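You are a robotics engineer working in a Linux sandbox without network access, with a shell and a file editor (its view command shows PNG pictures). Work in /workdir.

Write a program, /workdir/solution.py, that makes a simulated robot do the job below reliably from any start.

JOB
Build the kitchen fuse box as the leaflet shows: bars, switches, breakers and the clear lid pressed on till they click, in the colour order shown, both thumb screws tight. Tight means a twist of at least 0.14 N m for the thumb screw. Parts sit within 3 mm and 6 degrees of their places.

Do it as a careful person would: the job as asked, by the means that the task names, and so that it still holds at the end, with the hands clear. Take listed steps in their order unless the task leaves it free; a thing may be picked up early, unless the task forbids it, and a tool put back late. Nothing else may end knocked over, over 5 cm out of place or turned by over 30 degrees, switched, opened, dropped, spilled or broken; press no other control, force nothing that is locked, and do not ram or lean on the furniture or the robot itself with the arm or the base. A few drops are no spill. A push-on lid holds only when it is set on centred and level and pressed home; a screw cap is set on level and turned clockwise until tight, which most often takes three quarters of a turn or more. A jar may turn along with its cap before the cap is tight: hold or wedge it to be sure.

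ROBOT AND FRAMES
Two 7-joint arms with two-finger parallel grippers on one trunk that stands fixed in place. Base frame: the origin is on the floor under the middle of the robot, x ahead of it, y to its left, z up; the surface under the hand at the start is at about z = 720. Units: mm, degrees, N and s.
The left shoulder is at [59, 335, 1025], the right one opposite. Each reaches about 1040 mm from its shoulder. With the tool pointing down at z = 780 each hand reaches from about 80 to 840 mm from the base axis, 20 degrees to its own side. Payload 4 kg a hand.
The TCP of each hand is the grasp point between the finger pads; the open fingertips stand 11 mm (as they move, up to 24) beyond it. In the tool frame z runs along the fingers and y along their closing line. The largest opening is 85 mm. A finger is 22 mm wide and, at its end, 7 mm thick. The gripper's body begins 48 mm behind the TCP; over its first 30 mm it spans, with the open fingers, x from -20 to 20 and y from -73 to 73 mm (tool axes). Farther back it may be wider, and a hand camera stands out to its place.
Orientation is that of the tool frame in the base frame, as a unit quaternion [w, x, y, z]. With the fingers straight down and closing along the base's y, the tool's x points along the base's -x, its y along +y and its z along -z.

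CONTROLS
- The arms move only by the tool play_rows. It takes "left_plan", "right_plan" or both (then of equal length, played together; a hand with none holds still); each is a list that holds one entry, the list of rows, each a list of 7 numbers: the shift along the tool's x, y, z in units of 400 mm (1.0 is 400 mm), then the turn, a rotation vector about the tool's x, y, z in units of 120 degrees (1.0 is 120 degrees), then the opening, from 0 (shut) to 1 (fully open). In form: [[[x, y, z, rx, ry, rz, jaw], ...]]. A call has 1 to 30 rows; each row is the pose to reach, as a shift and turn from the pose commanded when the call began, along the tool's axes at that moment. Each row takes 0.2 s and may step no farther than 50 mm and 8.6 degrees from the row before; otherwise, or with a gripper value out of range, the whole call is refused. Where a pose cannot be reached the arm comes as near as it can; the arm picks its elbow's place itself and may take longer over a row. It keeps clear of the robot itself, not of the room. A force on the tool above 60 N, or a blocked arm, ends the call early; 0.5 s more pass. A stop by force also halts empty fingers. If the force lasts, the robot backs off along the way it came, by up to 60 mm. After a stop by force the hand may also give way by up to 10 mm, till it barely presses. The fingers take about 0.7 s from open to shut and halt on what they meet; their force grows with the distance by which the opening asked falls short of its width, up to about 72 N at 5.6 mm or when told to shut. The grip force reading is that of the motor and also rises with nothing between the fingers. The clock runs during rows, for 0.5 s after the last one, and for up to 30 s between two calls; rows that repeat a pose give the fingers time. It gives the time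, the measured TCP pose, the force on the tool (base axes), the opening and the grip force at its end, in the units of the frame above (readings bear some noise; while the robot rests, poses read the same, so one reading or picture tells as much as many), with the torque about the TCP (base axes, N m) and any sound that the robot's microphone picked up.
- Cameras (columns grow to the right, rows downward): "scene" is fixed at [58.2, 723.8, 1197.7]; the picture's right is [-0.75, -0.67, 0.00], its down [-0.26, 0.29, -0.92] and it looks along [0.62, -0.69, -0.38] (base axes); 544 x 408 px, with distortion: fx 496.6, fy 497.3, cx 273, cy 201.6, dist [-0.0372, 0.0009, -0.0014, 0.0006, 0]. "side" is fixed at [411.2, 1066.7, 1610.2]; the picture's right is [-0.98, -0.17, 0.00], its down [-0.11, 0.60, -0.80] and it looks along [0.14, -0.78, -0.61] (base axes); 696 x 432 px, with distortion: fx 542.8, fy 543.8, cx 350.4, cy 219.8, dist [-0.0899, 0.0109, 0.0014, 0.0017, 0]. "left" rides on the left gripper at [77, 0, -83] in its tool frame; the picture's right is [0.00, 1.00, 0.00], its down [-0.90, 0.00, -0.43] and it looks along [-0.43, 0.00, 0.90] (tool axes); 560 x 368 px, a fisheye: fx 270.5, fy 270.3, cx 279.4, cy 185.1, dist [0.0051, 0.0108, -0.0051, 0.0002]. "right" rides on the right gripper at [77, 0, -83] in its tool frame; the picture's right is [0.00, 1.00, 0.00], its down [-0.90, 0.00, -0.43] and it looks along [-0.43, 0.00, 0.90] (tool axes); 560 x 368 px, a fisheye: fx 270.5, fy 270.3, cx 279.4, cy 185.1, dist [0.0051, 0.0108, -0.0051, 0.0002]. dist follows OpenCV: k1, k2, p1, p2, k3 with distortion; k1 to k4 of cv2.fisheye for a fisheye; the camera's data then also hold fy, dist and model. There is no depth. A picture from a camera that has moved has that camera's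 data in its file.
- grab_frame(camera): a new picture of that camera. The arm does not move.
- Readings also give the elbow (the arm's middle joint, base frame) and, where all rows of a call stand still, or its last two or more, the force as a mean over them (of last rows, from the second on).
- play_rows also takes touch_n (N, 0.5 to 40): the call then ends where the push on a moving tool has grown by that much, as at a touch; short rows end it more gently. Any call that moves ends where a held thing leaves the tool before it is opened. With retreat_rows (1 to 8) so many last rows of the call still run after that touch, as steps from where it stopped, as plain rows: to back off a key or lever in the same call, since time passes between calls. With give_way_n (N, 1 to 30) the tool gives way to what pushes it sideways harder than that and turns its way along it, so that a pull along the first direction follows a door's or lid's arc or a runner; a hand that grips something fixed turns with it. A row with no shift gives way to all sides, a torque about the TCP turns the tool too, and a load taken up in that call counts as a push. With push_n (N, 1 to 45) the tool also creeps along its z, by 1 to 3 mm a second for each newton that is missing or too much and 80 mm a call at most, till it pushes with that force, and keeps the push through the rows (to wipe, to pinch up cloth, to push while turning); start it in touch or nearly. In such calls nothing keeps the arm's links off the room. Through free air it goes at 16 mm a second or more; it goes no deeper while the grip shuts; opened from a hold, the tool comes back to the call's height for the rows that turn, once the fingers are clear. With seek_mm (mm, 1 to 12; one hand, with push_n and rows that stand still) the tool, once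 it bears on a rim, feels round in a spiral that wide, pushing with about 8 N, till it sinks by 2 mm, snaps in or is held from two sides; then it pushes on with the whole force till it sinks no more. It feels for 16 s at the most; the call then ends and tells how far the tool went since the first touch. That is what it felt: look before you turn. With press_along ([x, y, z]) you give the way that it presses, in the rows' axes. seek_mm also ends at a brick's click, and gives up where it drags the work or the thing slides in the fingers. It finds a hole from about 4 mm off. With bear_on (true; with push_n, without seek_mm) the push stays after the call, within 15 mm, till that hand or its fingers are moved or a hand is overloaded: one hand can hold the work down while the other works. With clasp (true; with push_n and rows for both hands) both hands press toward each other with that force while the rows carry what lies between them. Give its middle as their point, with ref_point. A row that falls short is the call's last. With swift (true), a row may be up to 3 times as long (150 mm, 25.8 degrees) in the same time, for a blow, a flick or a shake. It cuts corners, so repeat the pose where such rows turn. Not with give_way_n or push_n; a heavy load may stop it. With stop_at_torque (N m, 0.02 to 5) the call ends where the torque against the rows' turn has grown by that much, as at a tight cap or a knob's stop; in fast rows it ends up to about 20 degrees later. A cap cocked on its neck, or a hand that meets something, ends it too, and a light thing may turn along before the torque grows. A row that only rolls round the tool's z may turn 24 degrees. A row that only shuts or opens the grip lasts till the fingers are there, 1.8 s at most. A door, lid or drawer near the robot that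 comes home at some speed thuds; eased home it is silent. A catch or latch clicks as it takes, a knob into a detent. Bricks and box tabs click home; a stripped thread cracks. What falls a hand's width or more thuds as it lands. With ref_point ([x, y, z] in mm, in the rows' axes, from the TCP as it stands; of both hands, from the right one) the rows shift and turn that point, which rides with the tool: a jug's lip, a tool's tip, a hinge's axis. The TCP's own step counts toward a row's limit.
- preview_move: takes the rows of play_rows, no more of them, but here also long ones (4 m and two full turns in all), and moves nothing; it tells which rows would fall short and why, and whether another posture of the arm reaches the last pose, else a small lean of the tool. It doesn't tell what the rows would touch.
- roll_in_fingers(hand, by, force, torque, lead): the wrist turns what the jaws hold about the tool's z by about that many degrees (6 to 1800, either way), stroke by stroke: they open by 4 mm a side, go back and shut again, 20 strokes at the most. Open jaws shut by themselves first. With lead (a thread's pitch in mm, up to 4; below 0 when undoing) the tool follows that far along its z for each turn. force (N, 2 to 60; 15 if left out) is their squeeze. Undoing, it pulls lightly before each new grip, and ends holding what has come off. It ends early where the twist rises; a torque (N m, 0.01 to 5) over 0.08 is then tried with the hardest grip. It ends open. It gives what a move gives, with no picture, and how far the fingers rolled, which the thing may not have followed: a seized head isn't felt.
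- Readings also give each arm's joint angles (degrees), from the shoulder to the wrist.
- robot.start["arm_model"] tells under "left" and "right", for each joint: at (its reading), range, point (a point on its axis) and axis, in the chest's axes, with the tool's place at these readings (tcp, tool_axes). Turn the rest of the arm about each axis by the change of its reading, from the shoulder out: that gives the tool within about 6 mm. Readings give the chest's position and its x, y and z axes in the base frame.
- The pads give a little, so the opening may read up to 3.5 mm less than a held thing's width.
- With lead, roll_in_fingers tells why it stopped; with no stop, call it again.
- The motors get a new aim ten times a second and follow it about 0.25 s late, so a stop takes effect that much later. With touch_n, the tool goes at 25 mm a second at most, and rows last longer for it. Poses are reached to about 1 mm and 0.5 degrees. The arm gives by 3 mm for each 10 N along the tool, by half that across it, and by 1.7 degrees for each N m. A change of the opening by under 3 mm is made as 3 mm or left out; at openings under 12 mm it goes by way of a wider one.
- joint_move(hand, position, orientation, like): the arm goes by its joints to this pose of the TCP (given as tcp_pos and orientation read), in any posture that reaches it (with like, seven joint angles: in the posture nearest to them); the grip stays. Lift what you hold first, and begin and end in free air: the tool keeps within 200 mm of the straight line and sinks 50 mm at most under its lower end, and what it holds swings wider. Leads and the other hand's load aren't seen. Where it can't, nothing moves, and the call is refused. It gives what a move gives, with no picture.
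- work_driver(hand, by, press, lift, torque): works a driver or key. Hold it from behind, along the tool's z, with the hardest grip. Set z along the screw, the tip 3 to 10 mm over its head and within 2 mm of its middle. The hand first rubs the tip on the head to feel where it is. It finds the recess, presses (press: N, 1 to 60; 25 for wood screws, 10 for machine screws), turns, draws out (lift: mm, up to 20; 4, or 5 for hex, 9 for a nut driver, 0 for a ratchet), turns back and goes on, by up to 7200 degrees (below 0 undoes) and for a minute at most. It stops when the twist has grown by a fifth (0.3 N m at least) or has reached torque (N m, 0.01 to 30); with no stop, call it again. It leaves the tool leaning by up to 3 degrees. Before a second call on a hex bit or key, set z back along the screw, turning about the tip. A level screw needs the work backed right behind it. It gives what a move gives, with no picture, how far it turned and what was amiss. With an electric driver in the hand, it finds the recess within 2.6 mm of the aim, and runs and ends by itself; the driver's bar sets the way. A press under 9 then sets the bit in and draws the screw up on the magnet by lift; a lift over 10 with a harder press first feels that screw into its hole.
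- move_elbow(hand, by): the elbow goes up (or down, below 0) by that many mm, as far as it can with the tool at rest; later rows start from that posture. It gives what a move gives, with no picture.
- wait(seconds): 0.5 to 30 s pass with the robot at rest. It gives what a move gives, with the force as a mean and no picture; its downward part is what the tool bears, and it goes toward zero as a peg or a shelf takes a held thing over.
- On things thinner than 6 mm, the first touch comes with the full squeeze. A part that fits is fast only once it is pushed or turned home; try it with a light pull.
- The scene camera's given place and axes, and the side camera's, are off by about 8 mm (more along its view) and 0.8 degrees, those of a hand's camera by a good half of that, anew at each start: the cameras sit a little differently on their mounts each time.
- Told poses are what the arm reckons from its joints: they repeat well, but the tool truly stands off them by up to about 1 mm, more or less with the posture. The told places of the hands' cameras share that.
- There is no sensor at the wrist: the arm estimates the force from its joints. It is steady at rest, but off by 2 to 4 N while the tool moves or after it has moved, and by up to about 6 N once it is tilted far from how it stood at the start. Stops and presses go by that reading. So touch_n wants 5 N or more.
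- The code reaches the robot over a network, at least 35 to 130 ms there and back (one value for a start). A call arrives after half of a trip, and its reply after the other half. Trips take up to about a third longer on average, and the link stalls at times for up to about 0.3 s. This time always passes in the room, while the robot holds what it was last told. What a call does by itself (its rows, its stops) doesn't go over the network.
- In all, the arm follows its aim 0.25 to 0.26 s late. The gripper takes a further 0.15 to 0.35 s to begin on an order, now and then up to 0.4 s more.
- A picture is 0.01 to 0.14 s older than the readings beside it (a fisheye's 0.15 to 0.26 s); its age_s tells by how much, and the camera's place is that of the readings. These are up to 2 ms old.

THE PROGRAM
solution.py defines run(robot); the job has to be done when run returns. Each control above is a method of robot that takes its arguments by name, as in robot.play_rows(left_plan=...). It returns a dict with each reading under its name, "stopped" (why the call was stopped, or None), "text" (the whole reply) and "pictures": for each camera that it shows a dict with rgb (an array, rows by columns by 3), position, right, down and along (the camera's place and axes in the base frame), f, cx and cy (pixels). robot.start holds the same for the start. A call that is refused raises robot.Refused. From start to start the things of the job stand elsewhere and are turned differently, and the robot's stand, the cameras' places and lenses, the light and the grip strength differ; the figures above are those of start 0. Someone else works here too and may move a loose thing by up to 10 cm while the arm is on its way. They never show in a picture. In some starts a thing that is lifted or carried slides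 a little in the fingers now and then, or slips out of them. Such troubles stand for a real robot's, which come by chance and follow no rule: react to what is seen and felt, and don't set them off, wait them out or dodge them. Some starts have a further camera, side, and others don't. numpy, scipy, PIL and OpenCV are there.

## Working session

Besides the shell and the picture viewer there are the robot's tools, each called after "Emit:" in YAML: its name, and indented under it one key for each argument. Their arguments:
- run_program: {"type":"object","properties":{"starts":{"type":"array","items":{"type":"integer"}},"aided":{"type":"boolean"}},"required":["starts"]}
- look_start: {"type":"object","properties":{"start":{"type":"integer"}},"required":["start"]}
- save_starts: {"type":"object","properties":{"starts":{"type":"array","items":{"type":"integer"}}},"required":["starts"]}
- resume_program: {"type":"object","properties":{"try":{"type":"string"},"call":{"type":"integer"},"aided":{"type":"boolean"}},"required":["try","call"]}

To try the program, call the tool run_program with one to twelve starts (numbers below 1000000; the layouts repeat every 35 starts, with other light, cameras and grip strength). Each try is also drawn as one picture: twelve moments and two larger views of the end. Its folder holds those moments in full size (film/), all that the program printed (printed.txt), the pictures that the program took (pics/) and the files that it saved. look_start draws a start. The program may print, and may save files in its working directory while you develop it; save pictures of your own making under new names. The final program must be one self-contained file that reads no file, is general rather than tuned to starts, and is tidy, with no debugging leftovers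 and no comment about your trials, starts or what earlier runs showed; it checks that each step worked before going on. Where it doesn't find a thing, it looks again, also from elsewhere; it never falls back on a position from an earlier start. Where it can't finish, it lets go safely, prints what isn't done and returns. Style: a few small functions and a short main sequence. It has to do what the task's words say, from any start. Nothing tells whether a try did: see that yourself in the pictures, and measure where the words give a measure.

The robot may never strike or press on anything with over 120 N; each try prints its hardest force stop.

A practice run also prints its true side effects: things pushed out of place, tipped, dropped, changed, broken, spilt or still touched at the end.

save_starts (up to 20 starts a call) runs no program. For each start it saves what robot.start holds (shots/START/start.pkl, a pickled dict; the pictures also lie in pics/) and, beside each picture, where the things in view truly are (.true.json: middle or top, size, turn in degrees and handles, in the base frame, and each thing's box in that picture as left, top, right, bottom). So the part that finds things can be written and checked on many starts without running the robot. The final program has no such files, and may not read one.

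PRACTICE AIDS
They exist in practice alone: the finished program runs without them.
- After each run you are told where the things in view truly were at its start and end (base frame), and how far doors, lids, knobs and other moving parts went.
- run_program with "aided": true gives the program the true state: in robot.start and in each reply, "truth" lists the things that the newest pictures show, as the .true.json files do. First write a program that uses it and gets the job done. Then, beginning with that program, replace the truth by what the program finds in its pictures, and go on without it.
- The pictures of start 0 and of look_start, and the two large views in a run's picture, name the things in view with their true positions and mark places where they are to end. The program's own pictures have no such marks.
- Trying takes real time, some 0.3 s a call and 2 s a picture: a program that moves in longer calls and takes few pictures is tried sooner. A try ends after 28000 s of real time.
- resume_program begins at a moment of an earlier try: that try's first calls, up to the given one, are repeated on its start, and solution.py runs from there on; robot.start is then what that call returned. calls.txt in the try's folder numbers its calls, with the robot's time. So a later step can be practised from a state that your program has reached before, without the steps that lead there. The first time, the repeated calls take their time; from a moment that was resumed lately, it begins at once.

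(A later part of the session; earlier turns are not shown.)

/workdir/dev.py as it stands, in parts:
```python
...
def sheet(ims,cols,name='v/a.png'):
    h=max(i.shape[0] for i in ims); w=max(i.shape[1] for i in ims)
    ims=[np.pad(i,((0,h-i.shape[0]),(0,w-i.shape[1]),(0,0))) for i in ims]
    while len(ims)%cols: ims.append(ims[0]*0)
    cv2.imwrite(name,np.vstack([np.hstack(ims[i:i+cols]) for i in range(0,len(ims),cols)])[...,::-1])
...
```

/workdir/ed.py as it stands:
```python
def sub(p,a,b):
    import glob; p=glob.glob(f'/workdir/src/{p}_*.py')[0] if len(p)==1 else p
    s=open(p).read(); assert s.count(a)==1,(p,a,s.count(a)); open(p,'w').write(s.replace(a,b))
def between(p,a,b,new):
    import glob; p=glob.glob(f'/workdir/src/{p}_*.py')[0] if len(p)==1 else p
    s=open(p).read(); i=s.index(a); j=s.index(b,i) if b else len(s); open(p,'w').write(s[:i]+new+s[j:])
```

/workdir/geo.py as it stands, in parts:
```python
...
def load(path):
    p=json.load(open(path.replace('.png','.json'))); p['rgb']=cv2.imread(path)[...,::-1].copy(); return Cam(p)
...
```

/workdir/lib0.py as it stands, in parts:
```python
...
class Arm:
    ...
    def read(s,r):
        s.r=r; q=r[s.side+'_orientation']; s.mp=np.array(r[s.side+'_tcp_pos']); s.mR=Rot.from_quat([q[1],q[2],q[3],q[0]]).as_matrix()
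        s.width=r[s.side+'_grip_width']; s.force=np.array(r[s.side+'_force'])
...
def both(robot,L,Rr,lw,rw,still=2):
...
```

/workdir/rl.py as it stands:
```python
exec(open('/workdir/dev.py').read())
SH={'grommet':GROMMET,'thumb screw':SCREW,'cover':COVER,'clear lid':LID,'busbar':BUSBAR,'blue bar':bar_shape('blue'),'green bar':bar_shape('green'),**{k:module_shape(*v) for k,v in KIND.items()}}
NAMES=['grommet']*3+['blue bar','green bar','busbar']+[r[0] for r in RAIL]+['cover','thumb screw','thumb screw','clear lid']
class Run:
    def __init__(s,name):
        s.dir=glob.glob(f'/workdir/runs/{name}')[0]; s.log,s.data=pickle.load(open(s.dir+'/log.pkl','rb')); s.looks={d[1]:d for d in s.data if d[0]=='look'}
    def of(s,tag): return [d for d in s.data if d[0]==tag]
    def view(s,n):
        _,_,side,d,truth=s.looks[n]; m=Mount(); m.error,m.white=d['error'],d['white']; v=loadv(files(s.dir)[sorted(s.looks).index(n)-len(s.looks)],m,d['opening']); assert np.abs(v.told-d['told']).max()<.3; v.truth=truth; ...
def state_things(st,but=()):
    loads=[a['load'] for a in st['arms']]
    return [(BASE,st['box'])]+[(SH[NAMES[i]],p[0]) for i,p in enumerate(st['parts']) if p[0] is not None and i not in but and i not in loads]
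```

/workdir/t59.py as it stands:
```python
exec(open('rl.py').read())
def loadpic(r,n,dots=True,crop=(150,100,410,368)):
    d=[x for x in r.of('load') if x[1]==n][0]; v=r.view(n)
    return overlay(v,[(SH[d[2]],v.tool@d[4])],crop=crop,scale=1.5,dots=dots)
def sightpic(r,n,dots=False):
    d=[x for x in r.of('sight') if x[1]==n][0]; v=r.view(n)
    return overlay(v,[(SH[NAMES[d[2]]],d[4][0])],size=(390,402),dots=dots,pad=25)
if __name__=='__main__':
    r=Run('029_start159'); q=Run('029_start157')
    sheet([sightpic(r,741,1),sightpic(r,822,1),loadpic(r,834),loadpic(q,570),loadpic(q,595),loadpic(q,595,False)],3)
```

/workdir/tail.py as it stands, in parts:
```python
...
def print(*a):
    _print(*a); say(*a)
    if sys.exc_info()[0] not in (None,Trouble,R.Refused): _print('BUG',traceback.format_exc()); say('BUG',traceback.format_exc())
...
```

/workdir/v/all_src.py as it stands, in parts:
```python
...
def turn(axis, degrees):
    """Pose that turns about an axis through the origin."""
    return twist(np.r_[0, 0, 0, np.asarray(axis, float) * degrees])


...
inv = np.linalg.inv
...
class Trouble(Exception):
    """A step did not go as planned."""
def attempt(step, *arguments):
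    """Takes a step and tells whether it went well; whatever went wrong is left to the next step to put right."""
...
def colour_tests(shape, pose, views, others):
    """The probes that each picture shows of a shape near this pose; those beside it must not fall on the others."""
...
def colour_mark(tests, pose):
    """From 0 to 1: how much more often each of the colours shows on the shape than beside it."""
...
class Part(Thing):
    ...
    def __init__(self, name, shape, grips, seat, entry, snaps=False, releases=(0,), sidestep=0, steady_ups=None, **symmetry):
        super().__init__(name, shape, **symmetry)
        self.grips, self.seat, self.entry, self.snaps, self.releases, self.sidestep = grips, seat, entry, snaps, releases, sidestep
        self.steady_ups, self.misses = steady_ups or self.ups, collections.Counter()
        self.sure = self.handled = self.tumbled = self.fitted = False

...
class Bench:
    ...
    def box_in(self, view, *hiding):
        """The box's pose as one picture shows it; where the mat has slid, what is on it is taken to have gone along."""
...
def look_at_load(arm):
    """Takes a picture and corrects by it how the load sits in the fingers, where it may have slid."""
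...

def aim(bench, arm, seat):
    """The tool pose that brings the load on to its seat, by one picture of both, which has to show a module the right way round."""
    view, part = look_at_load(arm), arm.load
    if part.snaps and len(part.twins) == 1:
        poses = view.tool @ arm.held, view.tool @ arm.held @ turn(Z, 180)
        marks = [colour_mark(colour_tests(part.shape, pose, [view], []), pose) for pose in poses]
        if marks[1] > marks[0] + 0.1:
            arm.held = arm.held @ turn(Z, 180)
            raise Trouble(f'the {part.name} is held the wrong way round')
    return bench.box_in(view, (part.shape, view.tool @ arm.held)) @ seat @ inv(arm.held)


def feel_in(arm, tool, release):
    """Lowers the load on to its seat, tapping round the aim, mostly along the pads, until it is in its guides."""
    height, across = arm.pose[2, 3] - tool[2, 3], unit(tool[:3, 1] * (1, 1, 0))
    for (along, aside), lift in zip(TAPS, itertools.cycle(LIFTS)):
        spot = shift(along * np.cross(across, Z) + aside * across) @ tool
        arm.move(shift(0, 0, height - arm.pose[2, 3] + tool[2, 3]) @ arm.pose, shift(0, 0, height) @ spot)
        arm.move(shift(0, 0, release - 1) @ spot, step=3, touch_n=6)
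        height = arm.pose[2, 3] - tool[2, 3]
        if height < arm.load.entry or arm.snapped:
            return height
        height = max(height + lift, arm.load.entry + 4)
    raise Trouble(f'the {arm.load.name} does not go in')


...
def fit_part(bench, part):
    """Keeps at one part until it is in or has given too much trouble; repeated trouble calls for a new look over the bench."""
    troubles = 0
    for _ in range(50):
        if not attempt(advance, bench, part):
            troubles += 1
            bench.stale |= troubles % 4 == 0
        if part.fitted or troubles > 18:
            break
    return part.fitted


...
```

View /workdir/v/a.png

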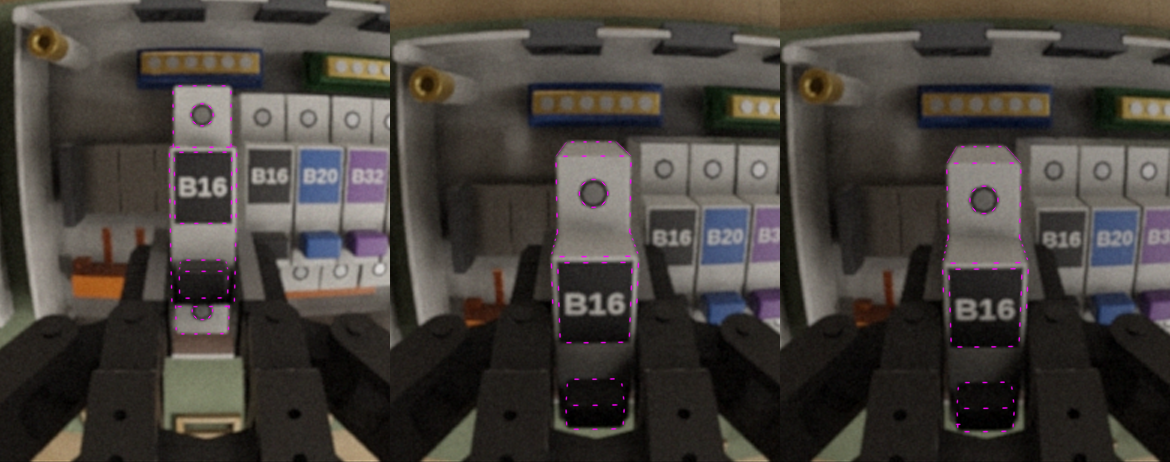

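```bash
cd /workdir && python3 - <<'E'
from ed import *
between('k','def aim(','def feel_in(','''def confirm_way_round(arm, view):
    """Makes sure by its colours that a module is not held back to front; as shadows can mislead, it is doubted only once."""
    part, poses = arm.load, (view.tool @ arm.held, view.tool @ arm.held @ turn(Z, 180))
    if part.snaps and len(part.twins) == 1 and not part.doubted:
        right, wrong = (colour_mark(colour_tests(part.shape, pose, [view], []), pose) for pose in poses)
        if wrong > right + 0.1:
            arm.held, part.doubted = arm.held @ turn(Z, 180), True
            raise Trouble(f'the {part.name} seems to be held back to front')


def aim(bench, arm, seat):
    """The tool pose that brings the load on to its seat, by one picture of both."""
    view = look_at_load(arm)
    confirm_way_round(arm, view)
    return bench.box_in(view, (arm.load.shape, view.tool @ arm.held)) @ seat @ inv(arm.held)


''')
sub('i','self.sure = self.handled = self.tumbled = self.fitted = False','self.sure = self.handled = self.tumbled = self.doubted = self.fitted = False')
between('l','    troubles = 0\n','    return part.fitted','''    steps = troubles = 0
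    while not part.fitted and steps < 60 and troubles < 20:
        steps += 1
        if not attempt(advance, bench, part):
            troubles += 1
            bench.stale |= troubles % 4 == 0
''')
E
grep -E "^\[" runs/032_start159/dev.txt | grep -E "HOP|Trouble|found|FITTED|stock" | awk -F'[][ ]' '$2>80' | cut -c1-140 | head -50
```

```text
[103 t1839 r2103]   found [ 645.  -186.3  770.3] up[-0.  0.  1.] yaw150 0.39 
[103 t1839 r2104] HOP black breaker [ 645.  -186.3  770.3] up[-0.  0.  1.] yaw150 left w45 lean 15>15 cost 2.3 to [706.3  46.5 776.1] up [0.
[137 t1928 r2232] Trouble: the black breaker does not click
[175 t2013 r2358]   found [ 646.1 -186.7  770.3] up[-0. -0.  1.] yaw150 0.39 
[175 t2013 r2358] HOP black breaker [ 646.1 -186.7  770.3] up[-0. -0.  1.] yaw150 left w45 lean 15>15 cost 2.3 to [706.3  46.5 776.1] up [0.
[209 t2097 r2470] Trouble: the black breaker does not click
[247 t2181 r2592]   found [ 645.2 -186.6  770.3] up[-0.  0.  1.] yaw150 0.40 
[247 t2181 r2592] HOP black breaker [ 645.2 -186.6  770.3] up[-0.  0.  1.] yaw150 left w45 lean 15>15 cost 2.3 to [706.3  46.5 776.1] up [0.
[259 t2230 r2637] Trouble: the black breaker has slipped out of the fingers
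[316 t2313 r2744] stock True [('leaflet', array([962.8, -88.7, 849.9])), ('clutter', array([706.3,   9.3, 732. ])), ('cloth', array([ 612. ,
[327 t2354 r2782]   found [ 758.2 -228.3  740.9] up[ 0. -1. -0.] yaw-31 0.75 
[327 t2354 r2787] HOP black breaker [ 758.2 -228.3  740.9] up[ 0. -1. -0.] yaw-31 right w45 lean 0>0 cost 15.3 to [ 580.  -292.   740.9] up 
[344 t2391 r2838] HOP black breaker [ 580.1 -291.6  740.9] up[-0. -1. -0.] yaw-42 right w45 lean 60>30 cost 9.6 to [706.3  46.5 776.1] up [0
[360 t2436 r2892] Trouble: it found no way there; nothing moved
[364 t2451 r2915] Trouble: it found no way there; nothing moved
[385 t2491 r2972]   found [ 581.3 -290.5  770.3] up[-0.  0.  1.] yaw90 0.66 
[385 t2491 r2972] HOP black breaker [ 581.3 -290.5  770.3] up[-0.  0.  1.] yaw90 right w45 lean 15>15 cost 3.4 to [706.3  46.5 776.1] up [0.
[410 t2536 r3053] Trouble: the black breaker does not click
[432 t2576 r3102]   found [ 727.1 -218.4  770.3] up[-0.  0.  1.] yaw90 0.68 
[432 t2576 r3102] HOP black breaker [ 727.1 -218.4  770.3] up[-0.  0.  1.] yaw90 right w45 lean 15>15 cost 3.4 to [706.3  46.5 776.1] up [0.
[457 t2619 r3182] Trouble: the black breaker does not click
[481 t2661 r3238]   found [ 727.2 -219.   770.3] up[-0.  0.  1.] yaw90 0.67 
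[481 t2661 r3238] HOP black breaker [ 727.2 -219.   770.3] up[-0.  0.  1.] yaw90 right w45 lean 15>15 cost 3.4 to [706.3  46.5 776.1] up [0.
[510 t2711 r3336] Trouble: the black breaker does not click
[577 t2813 r3474] stock True [('leaflet', array([962.8, -88.7, 849.9])), ('clutter', array([706.3,   9.3, 732. ])), ('cloth', array([ 612. ,
[577 t2813 r3475] HOP black breaker [ 727.2 -218.8  770.3] up[ 0. -0.  1.] yaw90 right w45 lean 15>15 cost 3.4 to [706.3  46.5 776.1] up [0.
[607 t2888 r3598] Trouble: the black breaker does not click
[629 t2927 r3651]   found [ 727.7 -219.5  770.3] up[-0.  0.  1.] yaw90 0.66 
[629 t2927 r3651] HOP black breaker [ 727.7 -219.5  770.3] up[-0.  0.  1.] yaw90 right w45 lean 15>15 cost 3.4 to [706.3  46.5 776.1] up [0.
[638 t2942 r3670] Trouble: the black breaker has slipped out of the fingers
[651 t2971 r3704]   found [ 726.8 -255.6  740.9] up[0. 1. 0.] yaw154 0.75 
[651 t2971 r3708] HOP black breaker [ 726.8 -255.6  740.9] up[0. 1. 0.] yaw154 right w49 lean 0>0 cost 12.8 to [ 580.  -292.   740.9] up [0.
[667 t3008 r3759] HOP black breaker [ 580.9 -291.9  740.9] up[0. 1. 0.] yaw86 left w45 lean 45>45 cost 7.6 to [706.3  46.5 776.1] up [0. 0. 
[697 t3064 r3839] FITTED black breaker
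[697 t3064 r3840] HOP orange breaker [ 652.9 -365.   770.3] up[-0. -0.  1.] yaw90 right w45 lean 30>30 cost 7.0 to [706.3  65.1 776.1] up [0
[724 t3110 r3906] FITTED orange breaker
[741 t3145 r3939]   found [ 603.2 -178.8  740.9] up[-0. -1. -0.] yaw-56 0.75 
[741 t3145 r3945] HOP green breaker [ 603.2 -178.8  740.9] up[-0. -1. -0.] yaw-56 right w45 lean 30>60 cost 13.9 to [ 604.  -160.   770.2] u
[757 t3179 r3986] HOP green breaker [ 603.6 -159.3  770.3] up[-0.  0.  1.] yaw120 left w45 lean 15>15 cost 3.8 to [706.2  83.7 776.1] up [0.
[786 t3230 r4057] FITTED green breaker
```

```bash
cd /workdir && grep -E "^\[" runs/032_start159/dev.txt | awk -F'[][ ]' '($2>385 && $2<=411) || ($2>432 && $2<=457) || ($2>680 && $2<=697)' | cut -c1-150; cat > t74.py <<'E'
exec(open('t59.py').read().split('if __name__')[0])
r=Run('032_start159'); ns=[d[1] for d in r.of('load')]
pick=[max(n for n in ns if n<k) for k in (410,457,697)]; print(pick)
sheet([loadpic(r,n,crop=(110,40,450,368)) for n in pick],3)
E
OMP_NUM_THREADS=1 python3 t74.py
```

```text
[389 t2497 r2978]   sight black breaker [ 0.9 -0.7  1.   0.1 -0.   0.1] [0.67, 0.67] 
[397 t2513 r3001]    . joint  [694.9  40.5 942. ] F [-0.7  0.9 -4.2] M [-0.29, -0.09, -0.12] 
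[399 t2514 r3004]   load [ 0.2  0.5 -0.7  0.3 -0.2 -0. ] 0.56 w44.7 g[-0.3 -0.   1. ] 
[399 t2514 r3005]   box [2.18, 0.47, 2.15, -0.08, 0.01, 0.37] [0.58, 0.58]
[403 t2520 r3014]   load [-0.3  0.2  2.2 -0.2 -0.1 -0.1] 0.64 w44.7 g[-0.3 -0.   1. ] 
[403 t2520 r3014]   box [2.13, 0.46, 2.01, 0.08, 0.04, 0.36] [0.6, 0.6]
[405 t2524 r3021]   in at [-0.4  2.2  1.3  0.4 -0.2  0.3] release -0.0
[406 t2527 r3028]    . play_ push_25 [706.5  43.7 816.9] F [-1.4  3.1 23.5] M [-0.17, 0.33, 0.22] 
[407 t2529 r3035]    . play_ push_35 [706.5  44.1 816. ] F [-2.3  1.2 -2.5] M [-0.12, -0.08, 0.22] stopped in row 8 (right hand): the arm was blocked 
[408 t2532 r3043]    . play_ push_45 [706.2  44.  814.9] F [-3.1  0.8 -1.3] M [-0.23, -0.12, 0.13] stopped in row 8 (right hand): the arm was blocked 
[409 t2535 r3050]    . play_ push_45 [706.2  43.8 814.1] F [-3.2  0.8 -0.8] M [-0.25, -0.03, 0.07] stopped in row 8 (right hand): the arm was blocked 
[410 t2536 r3053] Trouble: the black breaker does not click
[436 t2582 r3108]   sight black breaker [ 0.3 -0.8  0.9  0.  -0.   0. ] [0.66, 0.66] 
[444 t2595 r3127]   load [ 0.4  0.6 -0.5  0.2  0.2 -0.2] 0.58 w44.7 g[-0.3  0.   1. ] 
[444 t2595 r3127]   box [2.27, 0.33, 2.32, -0.01, 0.08, 0.3] [0.56, 0.56]
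[448 t2600 r3135]   load [ 0.1  0.  -0.2  0.1 -0.  -0.1] 0.60 w44.7 g[-0.3  0.   1. ] 
[448 t2600 r3136]   box [2.39, 0.87, 2.18, 0.1, 0.07, 0.32] [0.57, 0.57]
[450 t2605 r3143]    . play_ touch6 [707.   41.1 825.8] F [ 1.6  0.5 -3.6] M [-0.24, 0.16, 0.13] stopped in row 10 (right hand): touch
[452 t2608 r3149]    . play_ touch6 [707.8  44.6 816.2] F [-0.1  4.  -3. ] M [-0.27, -0.11, -0.01] stopped in row 5 (right hand): touch
[452 t2608 r3149]   in at [ 0.7  3.1  1.6 -0.2  0.1  0. ] release -0.0
[453 t2610 r3156]    . play_ push_25 [707.3  44.8 814.1] F [ 3.   7.2 22. ] M [-0.39, 0.62, 0.03] 
[454 t2612 r3164]    . play_ push_35 [707.3  44.8 813.9] F [ 0.8  3.3 -2.2] M [-0.34, 0.11, -0.1] stopped in row 8 (right hand): the arm was blocked (
[455 t2615 r3172]    . play_ push_45 [707.2  45.1 813.4] F [-2.3  0.4  0. ] M [-0.27, -0.02, 0.05] stopped in row 8 (right hand): the arm was blocked 
[456 t2618 r3180]    . play_ push_45 [707.2  45.1 813. ] F [-2.8  0.7  1. ] M [-0.26, 0.01, 0.03] stopped in row 8 (right hand): the arm was blocked (
[457 t2619 r3182] Trouble: the black breaker does not click
[682 t3043 r3804]    . joint  [705.   70.1 945.1] F [-0.4  0.1 -3. ] M [-0.09, 0.2, -0.36] 
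[684 t3045 r3808]   load [-0.1 -0.  -0.2  0.2  0.  -0.2] 0.61 w44.7 g[-0.7  0.   0.7] 
[684 t3045 r3808]   box [2.54, 0.8, 1.77, -0.17, 0.06, 0.17] [0.52, 0.52]
[688 t3050 r3816]   load [ 0.  -0.1  0.1  0.2  0.   0. ] 0.67 w44.7 g[-0.7 -0.   0.7] 
[688 t3050 r3817]   box [2.49, 0.79, 1.83, -0.12, 0.08, 0.18] [0.53, 0.53]
[690 t3055 r3823]   in at [ 0.1  0.2  0.8 -0.3 -0.1 -0. ] release -0.0
[691 t3057 r3829]    . play_ push_25 [707.9  67.1 812.6] F [ 1.2  1.5 23.5] M [-0.39, 0.78, -0.43] heard: snap
[692 t3058 r3831]   pressed [ 0.1 -0.4 -0.7 -1.  -0.6  0.1] True
[697 t3064 r3839] FITTED black breaker
[697 t3064 r3840] HOP orange breaker [ 652.9 -365.   770.3] up[-0. -0.  1.] yaw90 right w45 lean 30>30 cost 7.0 to [706.3  65.1 776.1] up [0. 0. 1.]
[403, 448, 688]
```

View /workdir/v/a.png

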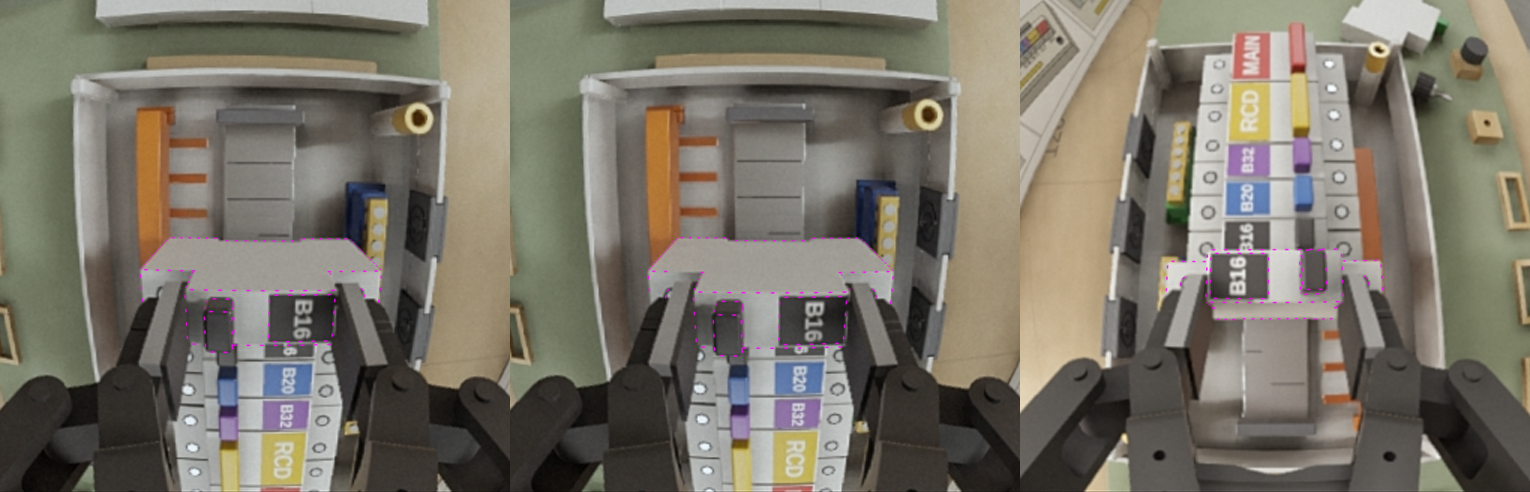

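```bash
cd /workdir && wc -l src/*.py && cat src/l_main.py
```

```text
  181 src/a_geom.py
   96 src/b_parts.py
  172 src/c_view.py
   59 src/d_kin.py
  106 src/e_arm.py
  335 src/f_bench.py
  193 src/h_plan.py
   91 src/i_kit.py
  212 src/j_world.py
  261 src/k_skills.py
   70 src/l_main.py
 1776 total


# ---------------------------------------------------------------- the job

def next_hop(bench, part):
    """Which part to move next for this one's sake, and how: itself, or one that is or will be in the way."""
    box, room = bench.base.pose, bench.room(part)
    others = sorted((other for other in bench.loose() if other is not part and other.pose is not None), key=lambda other: norm(other.middle - part.middle))
    for other in others if part.shape is COVER else ():
        x, y, _ = carry(inv(box), other.middle[None])[0] / BASE.high
        if x > -1 and abs(y) < (1.32 if x > 1 else 1) and (hop := hop_aside(bench.room(other, margins=TIGHT), other, box[:3, 3])):
            return other, hop
    seats = [shift(0, 0, height) @ box @ part.seat for height in part.releases]
    if hop := hop_towards(room, part, part.shape is GROMMET and part.tumbled and room.rests(part, [Z]) or seats):
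        return part, hop
    near = [] if room.reaches(part) else [other for other in others if norm(other.middle - part.middle) < 170]
    for count, other in enumerate(near, 1):
        if bench.room(part, *near[:count]).reaches(part) and (hop := hop_aside(bench.room(other), other, part.middle)):
            return other, hop
    if hop := hop_aside(bench.room(part, margins=TIGHT), part, part.middle):
        return part, hop
    part.lose('cannot be grasped')


def advance(bench, part):
    """Takes the next step towards fitting a part."""
    for arm in bench.arms:
        if arm.load:
            return empty_hand(bench, arm)
    if bench.stale:
        return bench.look_over()
    for other in bench.loose():
        if not other.sure and (other.handled or other is part):
            return bench.search(other)
    seat = bench.base.pose @ part.seat
    distance, angle = part.offset(seat)
    if angle < 6 and distance < 3 and not part.snaps and part.shape is not SCREW:
        return part.fit_in(bench.base.pose)
    if part.shape is SCREW and distance < part.entry and angle < 15:
        return tighten(bench, part)
    if part.shape is GROMMET and part.tumbled and abs(part.pose[2, 2]) > 0.9:
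        return tell_way_up(bench, part)
    mover, hop = next_hop(bench, part)
    if not mover.sure:
        return bench.search(mover)
    pick(bench, mover, hop)
    (insert if norm((hop.target - seat)[:2, 3]) < 1 else put_down)(bench, hop.arm, hop.target)


def fit_part(bench, part):
    """Keeps at one part until it is in or has given too much trouble; repeated trouble calls for a new look over the bench."""
    steps = troubles = 0
    while not part.fitted and steps < 60 and troubles < 20:
        steps += 1
        if not attempt(advance, bench, part):
            troubles += 1
            bench.stale |= troubles % 4 == 0
    return part.fitted


def run(robot):
    bench = Bench(robot)
    if attempt(bench.survey) or attempt(bench.survey):
        for part in bench.parts:
            if not fit_part(bench, part):
                break
    for arm in bench.arms:
        attempt(empty_hand, bench, arm)
        attempt(bench.park, arm)
    print('Not done: ' + ', '.join(part.name for part in bench.loose()) if bench.loose() else 'The fuse box is built.')
```

```bash
cd /workdir && cat src/k_skills.py
```

```text
# ---------------------------------------------------------------- handling parts

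HOVER, GIVE, LIFTS, MOST_SAG = 33, 0.72, (3, 3, 8), 9
TAPS = sorted(itertools.product(np.arange(-5, 6), (0, 0.8, -0.8, 1.6, -1.6)), key=lambda tap: np.hypot(tap[0], 2.7 * tap[1]))[:33]
SLIDES = np.array(sorted(itertools.product(range(-10, 11), [0], range(-10, 11), [0], np.linspace(-12, 12, 17), [0]), key=np.linalg.norm))
THREAD_PITCH, STROKE, STALL_TWIST, SQUEEZE = 0.8, 8, 0.3, 33
QUARTER_OVER = shift(GROMMET.centre) @ turn(X, 90) @ shift(-GROMMET.centre)


def need_room(bench, arm, part, tool, width):
    nearby = np.array([shift(x, y, 2) @ tool for x, y in itertools.product((-2, 0, 2), repeat=2)])
    if np.isinf(Room([arm], bench.things(part), TIGHT).costs(nearby, round(width), 0)).all():
        raise Trouble(f'the hand has no room with the {part.name}')


def lower(arm, tool, height=0, **options):
    """Feels its way down to a height over a tool pose; returns how far short of that it met something."""
    column = arm.column(tool, arm.pose[2, 3] - tool[2, 3], height, along_pads=not arm.load)
    arm.move(column[0], still=1, **options)
    arm.move(*column[1:], step=5, touch_n=8)
    return arm.pose[2, 3] - column[-1, 2, 3]


def withdraw(arm):
    arm.move(*arm.column(arm.pose, 0, 30, along_pads=True)[1:], step=10)


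def grasp_on(arm, part, grip):
    """Shuts the fingers on a part; where it is not as wide as expected, lets go and backs off."""
    arm.move(jaw=0, still=1)
    if abs(arm.width - grip.width) > grip.leeway:
        crosswise = part.shape is GROMMET and abs(arm.width + grip.width - np.ptp(GROMMET.corners, 0)[1:].sum()) < 1.5
        arm.move(jaw=grip.width + PLAY, still=1)
        withdraw(arm)
        if not crosswise:
            part.misses[grip.width] += 1
            part.lose('was not grasped as planned')
        part.place(laid_flat(GROMMET, part.pose @ QUARTER_OVER))
        part.tumbled = True
        raise Trouble('the grommet lies a quarter turn from how it seemed')


def pick(bench, part, hop):
    """Grasps a part where the hand's camera shows it, and lifts it."""
    arm, grasp = hop.arm, inv(part.pose) @ hop.start @ hop.grasp
    bench.travel(arm, shift(0, 0, 45) @ part.pose @ grasp)
    bench.sight(part, arm.look(), [part.pose])
    tool = part.pose @ grasp
    need_room(bench, arm, part, tool, hop.grip.width)
    if lower(arm, tool, jaw=hop.grip.width + PLAY) > 3:
        bench.stale = True
        part.misses[hop.grip.width] += 1
        withdraw(arm)
        part.lose('is not free for the fingers')
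    miss = (inv(tool) @ arm.pose)[:3, 3]
    grasp_on(arm, part, hop.grip)
    arm.load, arm.held, arm.grip, part.handled = part, shift(-miss * (1, 0, 1)) @ inv(hop.grasp), float(arm.width), True
    withdraw(arm)


def let_go(arm):
    arm.unload()
    arm.move(jaw=arm.grip + PLAY, still=1)
    withdraw(arm)


def look_at_load(arm):
    """Takes a picture and corrects by it how the load sits in the fingers, where it may have slid."""
    view, shape = arm.look(), arm.load.shape
    pads = view.tool @ shift(0, 0, fingertip(arm.grip) - 10)
    poses = twisted(view.tool @ arm.held, pads, SLIDES)
    pose = poses[(edge_marks(view, shape, poses) - 0.03 * norm(SLIDES * (1, 1, 1, 1, 0.5, 1))).argmax()]
    arm.held = inv(view.tool) @ fit(shape, pose, [view], (), (0.6, 0.6, 0.6, 0.5, 0.8, 0.5), pads, (2, 1.2, 0.8), STEADY)[0]
    return view


def put_down(bench, arm, target):
    """Sets the load down on the bench, which it meets early if it has sagged; a screw, which may roll, is then to be looked for."""
    part = arm.load
    bench.travel(arm, shift(0, 0, HOVER) @ target @ inv(arm.held))
    look_at_load(arm)
    need_room(bench, arm, part, target @ inv(arm.held), arm.grip)
    early = lower(arm, target @ inv(arm.held))
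    arm.held = inv(arm.pose) @ shift(0, 0, -np.clip(early, 0, MOST_SAG)) @ arm.pose @ arm.held
    if early > MOST_SAG:
        bench.stale = True
        raise Trouble(f'something is in the way of the {part.name}')
    let_go(arm)
    part.place(laid_flat(part.shape, part.pose))
    part.sure, part.tumbled = part.shape is not SCREW and early < 3, True


def set_aside(bench, arm):
    """Puts the load down somewhere else: on a steady side if the grasp allows, else as it is held."""
    part, room, now = arm.load, Room([arm], bench.things()), arm.pose @ arm.held
    for ups, on_table in itertools.product((part.steady_ups, [now[2, :3]]), (False, True)):
        rests = np.array([rest @ twin for rest in room.rests(part, ups, on_table) for twin in part.twins]).reshape(-1, 4, 4)
        costs = room.costs(rests @ inv(arm.held), round(arm.grip))[0] + 3 * (norm((rests - now)[:, :2, 3]) < 60)
        if np.isfinite(costs).any():
            put_down(bench, arm, rests[costs.argmin()])
            part.sure = False
            return
    raise Trouble(f'there is no place for the {part.name}')


def empty_hand(bench, arm):
    """Sets the load aside or, at the worst, lowers it on to whatever is below it."""
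    for _ in range(3):
        if arm.load:
            attempt(set_aside, bench, arm)
    if part := arm.load:
        lower(arm, shift(0, 0, TABLE - carry(arm.pose @ arm.held, part.shape.corners)[:, 2].min()) @ arm.pose)
        let_go(arm)
        part.lose('had to be let go where it was')


def tell_way_up(bench, grommet):
    """Looks along a standing grommet: the corners of its core lie high between those of the flanges if the groove is below."""
    over = QUARTER_OVER @ QUARTER_OVER
    grommet.place(grommet.pose if grommet.pose[2, 2] > 0 else grommet.pose @ over)
    tools = grommet.pose @ grommet.twins @ turn(Z, 90) @ shift(35, 0, 55) @ DOWN
    costs = Room(bench.arms, []).costs(tools, FULL_OPENING)
    arm, side = np.unravel_index(costs.argmin(), costs.shape)
    bench.travel(bench.arms[arm], tools[side])
    view = bench.arms[arm].look()
    bench.sight(grommet, view, [grommet.pose])
    middle = middle_of(GROMMET, grommet.pose)
    near = np.sign((view.pose - middle)[:3, 3] @ middle[:3, 1])
    corners = [block.mid * X + block.half * (0, end * near, up) for end, up in ((1, -1), (1, 1), (-1, 1)) for block in GROMMET.blocks]
    gaps, _, slopes = trace(view, carry(middle, np.array(corners)), np.tile(middle[:3, 0], (9, 1)), 2.5)
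    rises = (gaps / slopes[:, 2]).reshape(3, 3) @ (-0.5, -0.5, 1)
    grommet.place(grommet.pose if np.median(rises) > 0 else grommet.pose @ over)
    grommet.tumbled = False


def confirm_way_round(arm, view):
    """Makes sure by its colours that a module is not held back to front; as shadows can mislead, it is doubted only once."""
    part, poses = arm.load, (view.tool @ arm.held, view.tool @ arm.held @ turn(Z, 180))
    if part.snaps and len(part.twins) == 1 and not part.doubted:
        right, wrong = (colour_mark(colour_tests(part.shape, pose, [view], []), pose) for pose in poses)
        if wrong > right + 0.1:
            arm.held, part.doubted = arm.held @ turn(Z, 180), True
            raise Trouble(f'the {part.name} seems to be held back to front')


def aim(bench, arm, seat):
    """The tool pose that brings the load on to its seat, by one picture of both."""
    view = look_at_load(arm)
    confirm_way_round(arm, view)
    return bench.box_in(view, (arm.load.shape, view.tool @ arm.held)) @ seat @ inv(arm.held)


def feel_in(arm, tool, release):
    """Lowers the load on to its seat, tapping round the aim, mostly along the pads, until it is in its guides."""
    height, across = arm.pose[2, 3] - tool[2, 3], unit(tool[:3, 1] * (1, 1, 0))
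    for (along, aside), lift in zip(TAPS, itertools.cycle(LIFTS)):
        spot = shift(along * np.cross(across, Z) + aside * across) @ tool
        arm.move(shift(0, 0, height - arm.pose[2, 3] + tool[2, 3]) @ arm.pose, shift(0, 0, height) @ spot)
        arm.move(shift(0, 0, release - 1) @ spot, step=3, touch_n=6)
        height = arm.pose[2, 3] - tool[2, 3]
        if height < arm.load.entry or arm.snapped:
            return height
        height = max(height + lift, arm.load.entry + 4)
    raise Trouble(f'the {arm.load.name} does not go in')


def press_home(arm, part):
    """Presses a part down, harder each time, until it clicks, then eases off; the push leans back as the arm's own leans out."""
    way = unit(0.2 * unit((arm.kinematics.shoulder - arm.pose[:3, 3]) * (1, 1, 0)) - Z)
    for force in (25, 35, 45, 45):
        arm.move(still=8, push_n=force, press_along=(way @ arm.pose[:3, :3]).tolist())
        if arm.snapped:
            break
    arm.move(shift(GIVE * min(arm.force @ way, 0) * way) @ arm.pose)
    if not arm.snapped:
        raise Trouble(f'the {part.name} does not click')


def press_again(arm, lid):
    """Presses with the shut fingertips on the middle of a lid that has popped up from its seat."""
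    top = lid.middle + LID.centre[2] * Z
    lower(arm, shift(top - carry(arm.pose, fingertip(0) * Z[None])[0]) @ arm.pose, jaw=0)
    press_home(arm, lid)
    withdraw(arm)


def insert(bench, arm, target):
    """Puts the load in its place in the box and lets go."""
    part, seat, arm.snapped = arm.load, inv(bench.base.pose) @ target, False
    release, seat[2, 3] = seat[2, 3] - part.seat[2, 3], part.seat[2, 3]
    bench.travel(arm, shift(0, part.sidestep, HOVER) @ bench.base.pose @ seat @ inv(arm.held))
    tool = aim(bench, arm, seat)
    need_room(bench, arm, part, shift(0, 0, release) @ bench.base.pose @ seat @ inv(arm.held), arm.grip)
    lower(arm, shift(0, part.sidestep, 0) @ tool, HOVER)
    arm.move(still=2)
    left = feel_in(arm, aim(bench, arm, seat), release) - release
    if part.snaps:
        press_home(arm, part)
    elif left > 1.5:
        arm.move(shift(0, 0, -left) @ arm.pose, step=3, touch_n=12)
    let_go(arm)
    part.sure = False
    bench.travel(arm, arm.pose)
    if part.shape is LID and not arm.snapped:
        press_again(arm, part)
    if not part.snaps:
        check(bench, arm, part)
    elif arm.snapped:
        part.fit_in(bench.base.pose)
    else:
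        part.lose('has popped out again')


def check(bench, arm, part):
    """Looks at a part that has just been put in."""
    view = arm.look()
    box = bench.box_in(view)
    bench.sight(part, view, [box @ part.seat, part.pose], (1.5, 1.5, 2, 2, 2, 2), 0.5)
    sunk = max((box @ part.seat - part.pose)[2, 3], 0)
    part.place(shift(0, 0, sunk) @ bench.base.pose @ inv(box) @ part.pose)
    part.sure = True


def turn_knob(arm, stroke, width):
    """Turns a knob on, stroke by stroke; tells whether it came to stall the fingers again and again.

    The squeeze is kept where the fingers would slip before the thread is strained.
    The arm's torque reading is rough, so a stall counts only among others, and the less the earlier it comes.
    """
    bite, stalls = 6, 0
    for count in range(50):
        arm.move(arm.pose, *stroke[1:], jaw=width - bite, stop_at_torque=STALL_TWIST, swift=True)
        gripped, done = arm.width > width - 3, norm(apart(stroke, arm.pose)[:, 3:]).argmin()
        stalls = stalls + 1 if 'torque' in arm.stopped else max(stalls - 0.5, 0)
        bite = np.clip(bite + (SQUEEZE - arm.squeeze) / 10, 3, 7.7)
        arm.move(arm.pose, *stroke[:max(done, 1)][::-1], jaw=width + PLAY + 2, swift=True)
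        arm.move(stroke[0])
        if not gripped or stalls >= max(5, 28 - count):
            return gripped
    return False


def tighten(bench, screw):
    """Turns a screw that stands in its hole down until it puts up twice the twist that is asked for."""
    grip, count = screw.grips[0], len(screw.twins)
    costs = bench.room(screw).holds(screw, [grip], bench.base.pose @ screw.seat, 40)
    costs = np.max([np.roll(costs, k, 1) for k in range(STROKE)], 0) + grip.costs
    if not np.isfinite(costs).any():
        raise Trouble('there is no room to turn the screw')
    arm, twin, grasp = np.unravel_index(costs.argmin(), costs.shape)
    arm, angles = bench.arms[arm], (twin - np.arange(STROKE)) * 360 / count
    stroke = np.array([shift(0, 0, THREAD_PITCH * (angle - angles[-1]) / 360) @ screw.seat @ turn(Z, angle) @ grip.tools[grasp] for angle in angles])
    bench.travel(arm, shift(0, 0, 45) @ bench.base.pose @ stroke[0], *bench.base.pose @ stroke)
    stroke = bench.box_in(arm.look()) @ stroke
    tight = lower(arm, stroke[0], jaw=grip.width + PLAY + 2) < 3 and turn_knob(arm, stroke, grip.width)
    withdraw(arm)
    if not tight:
        screw.lose('does not get tight')
    screw.fit_in(bench.base.pose)
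```

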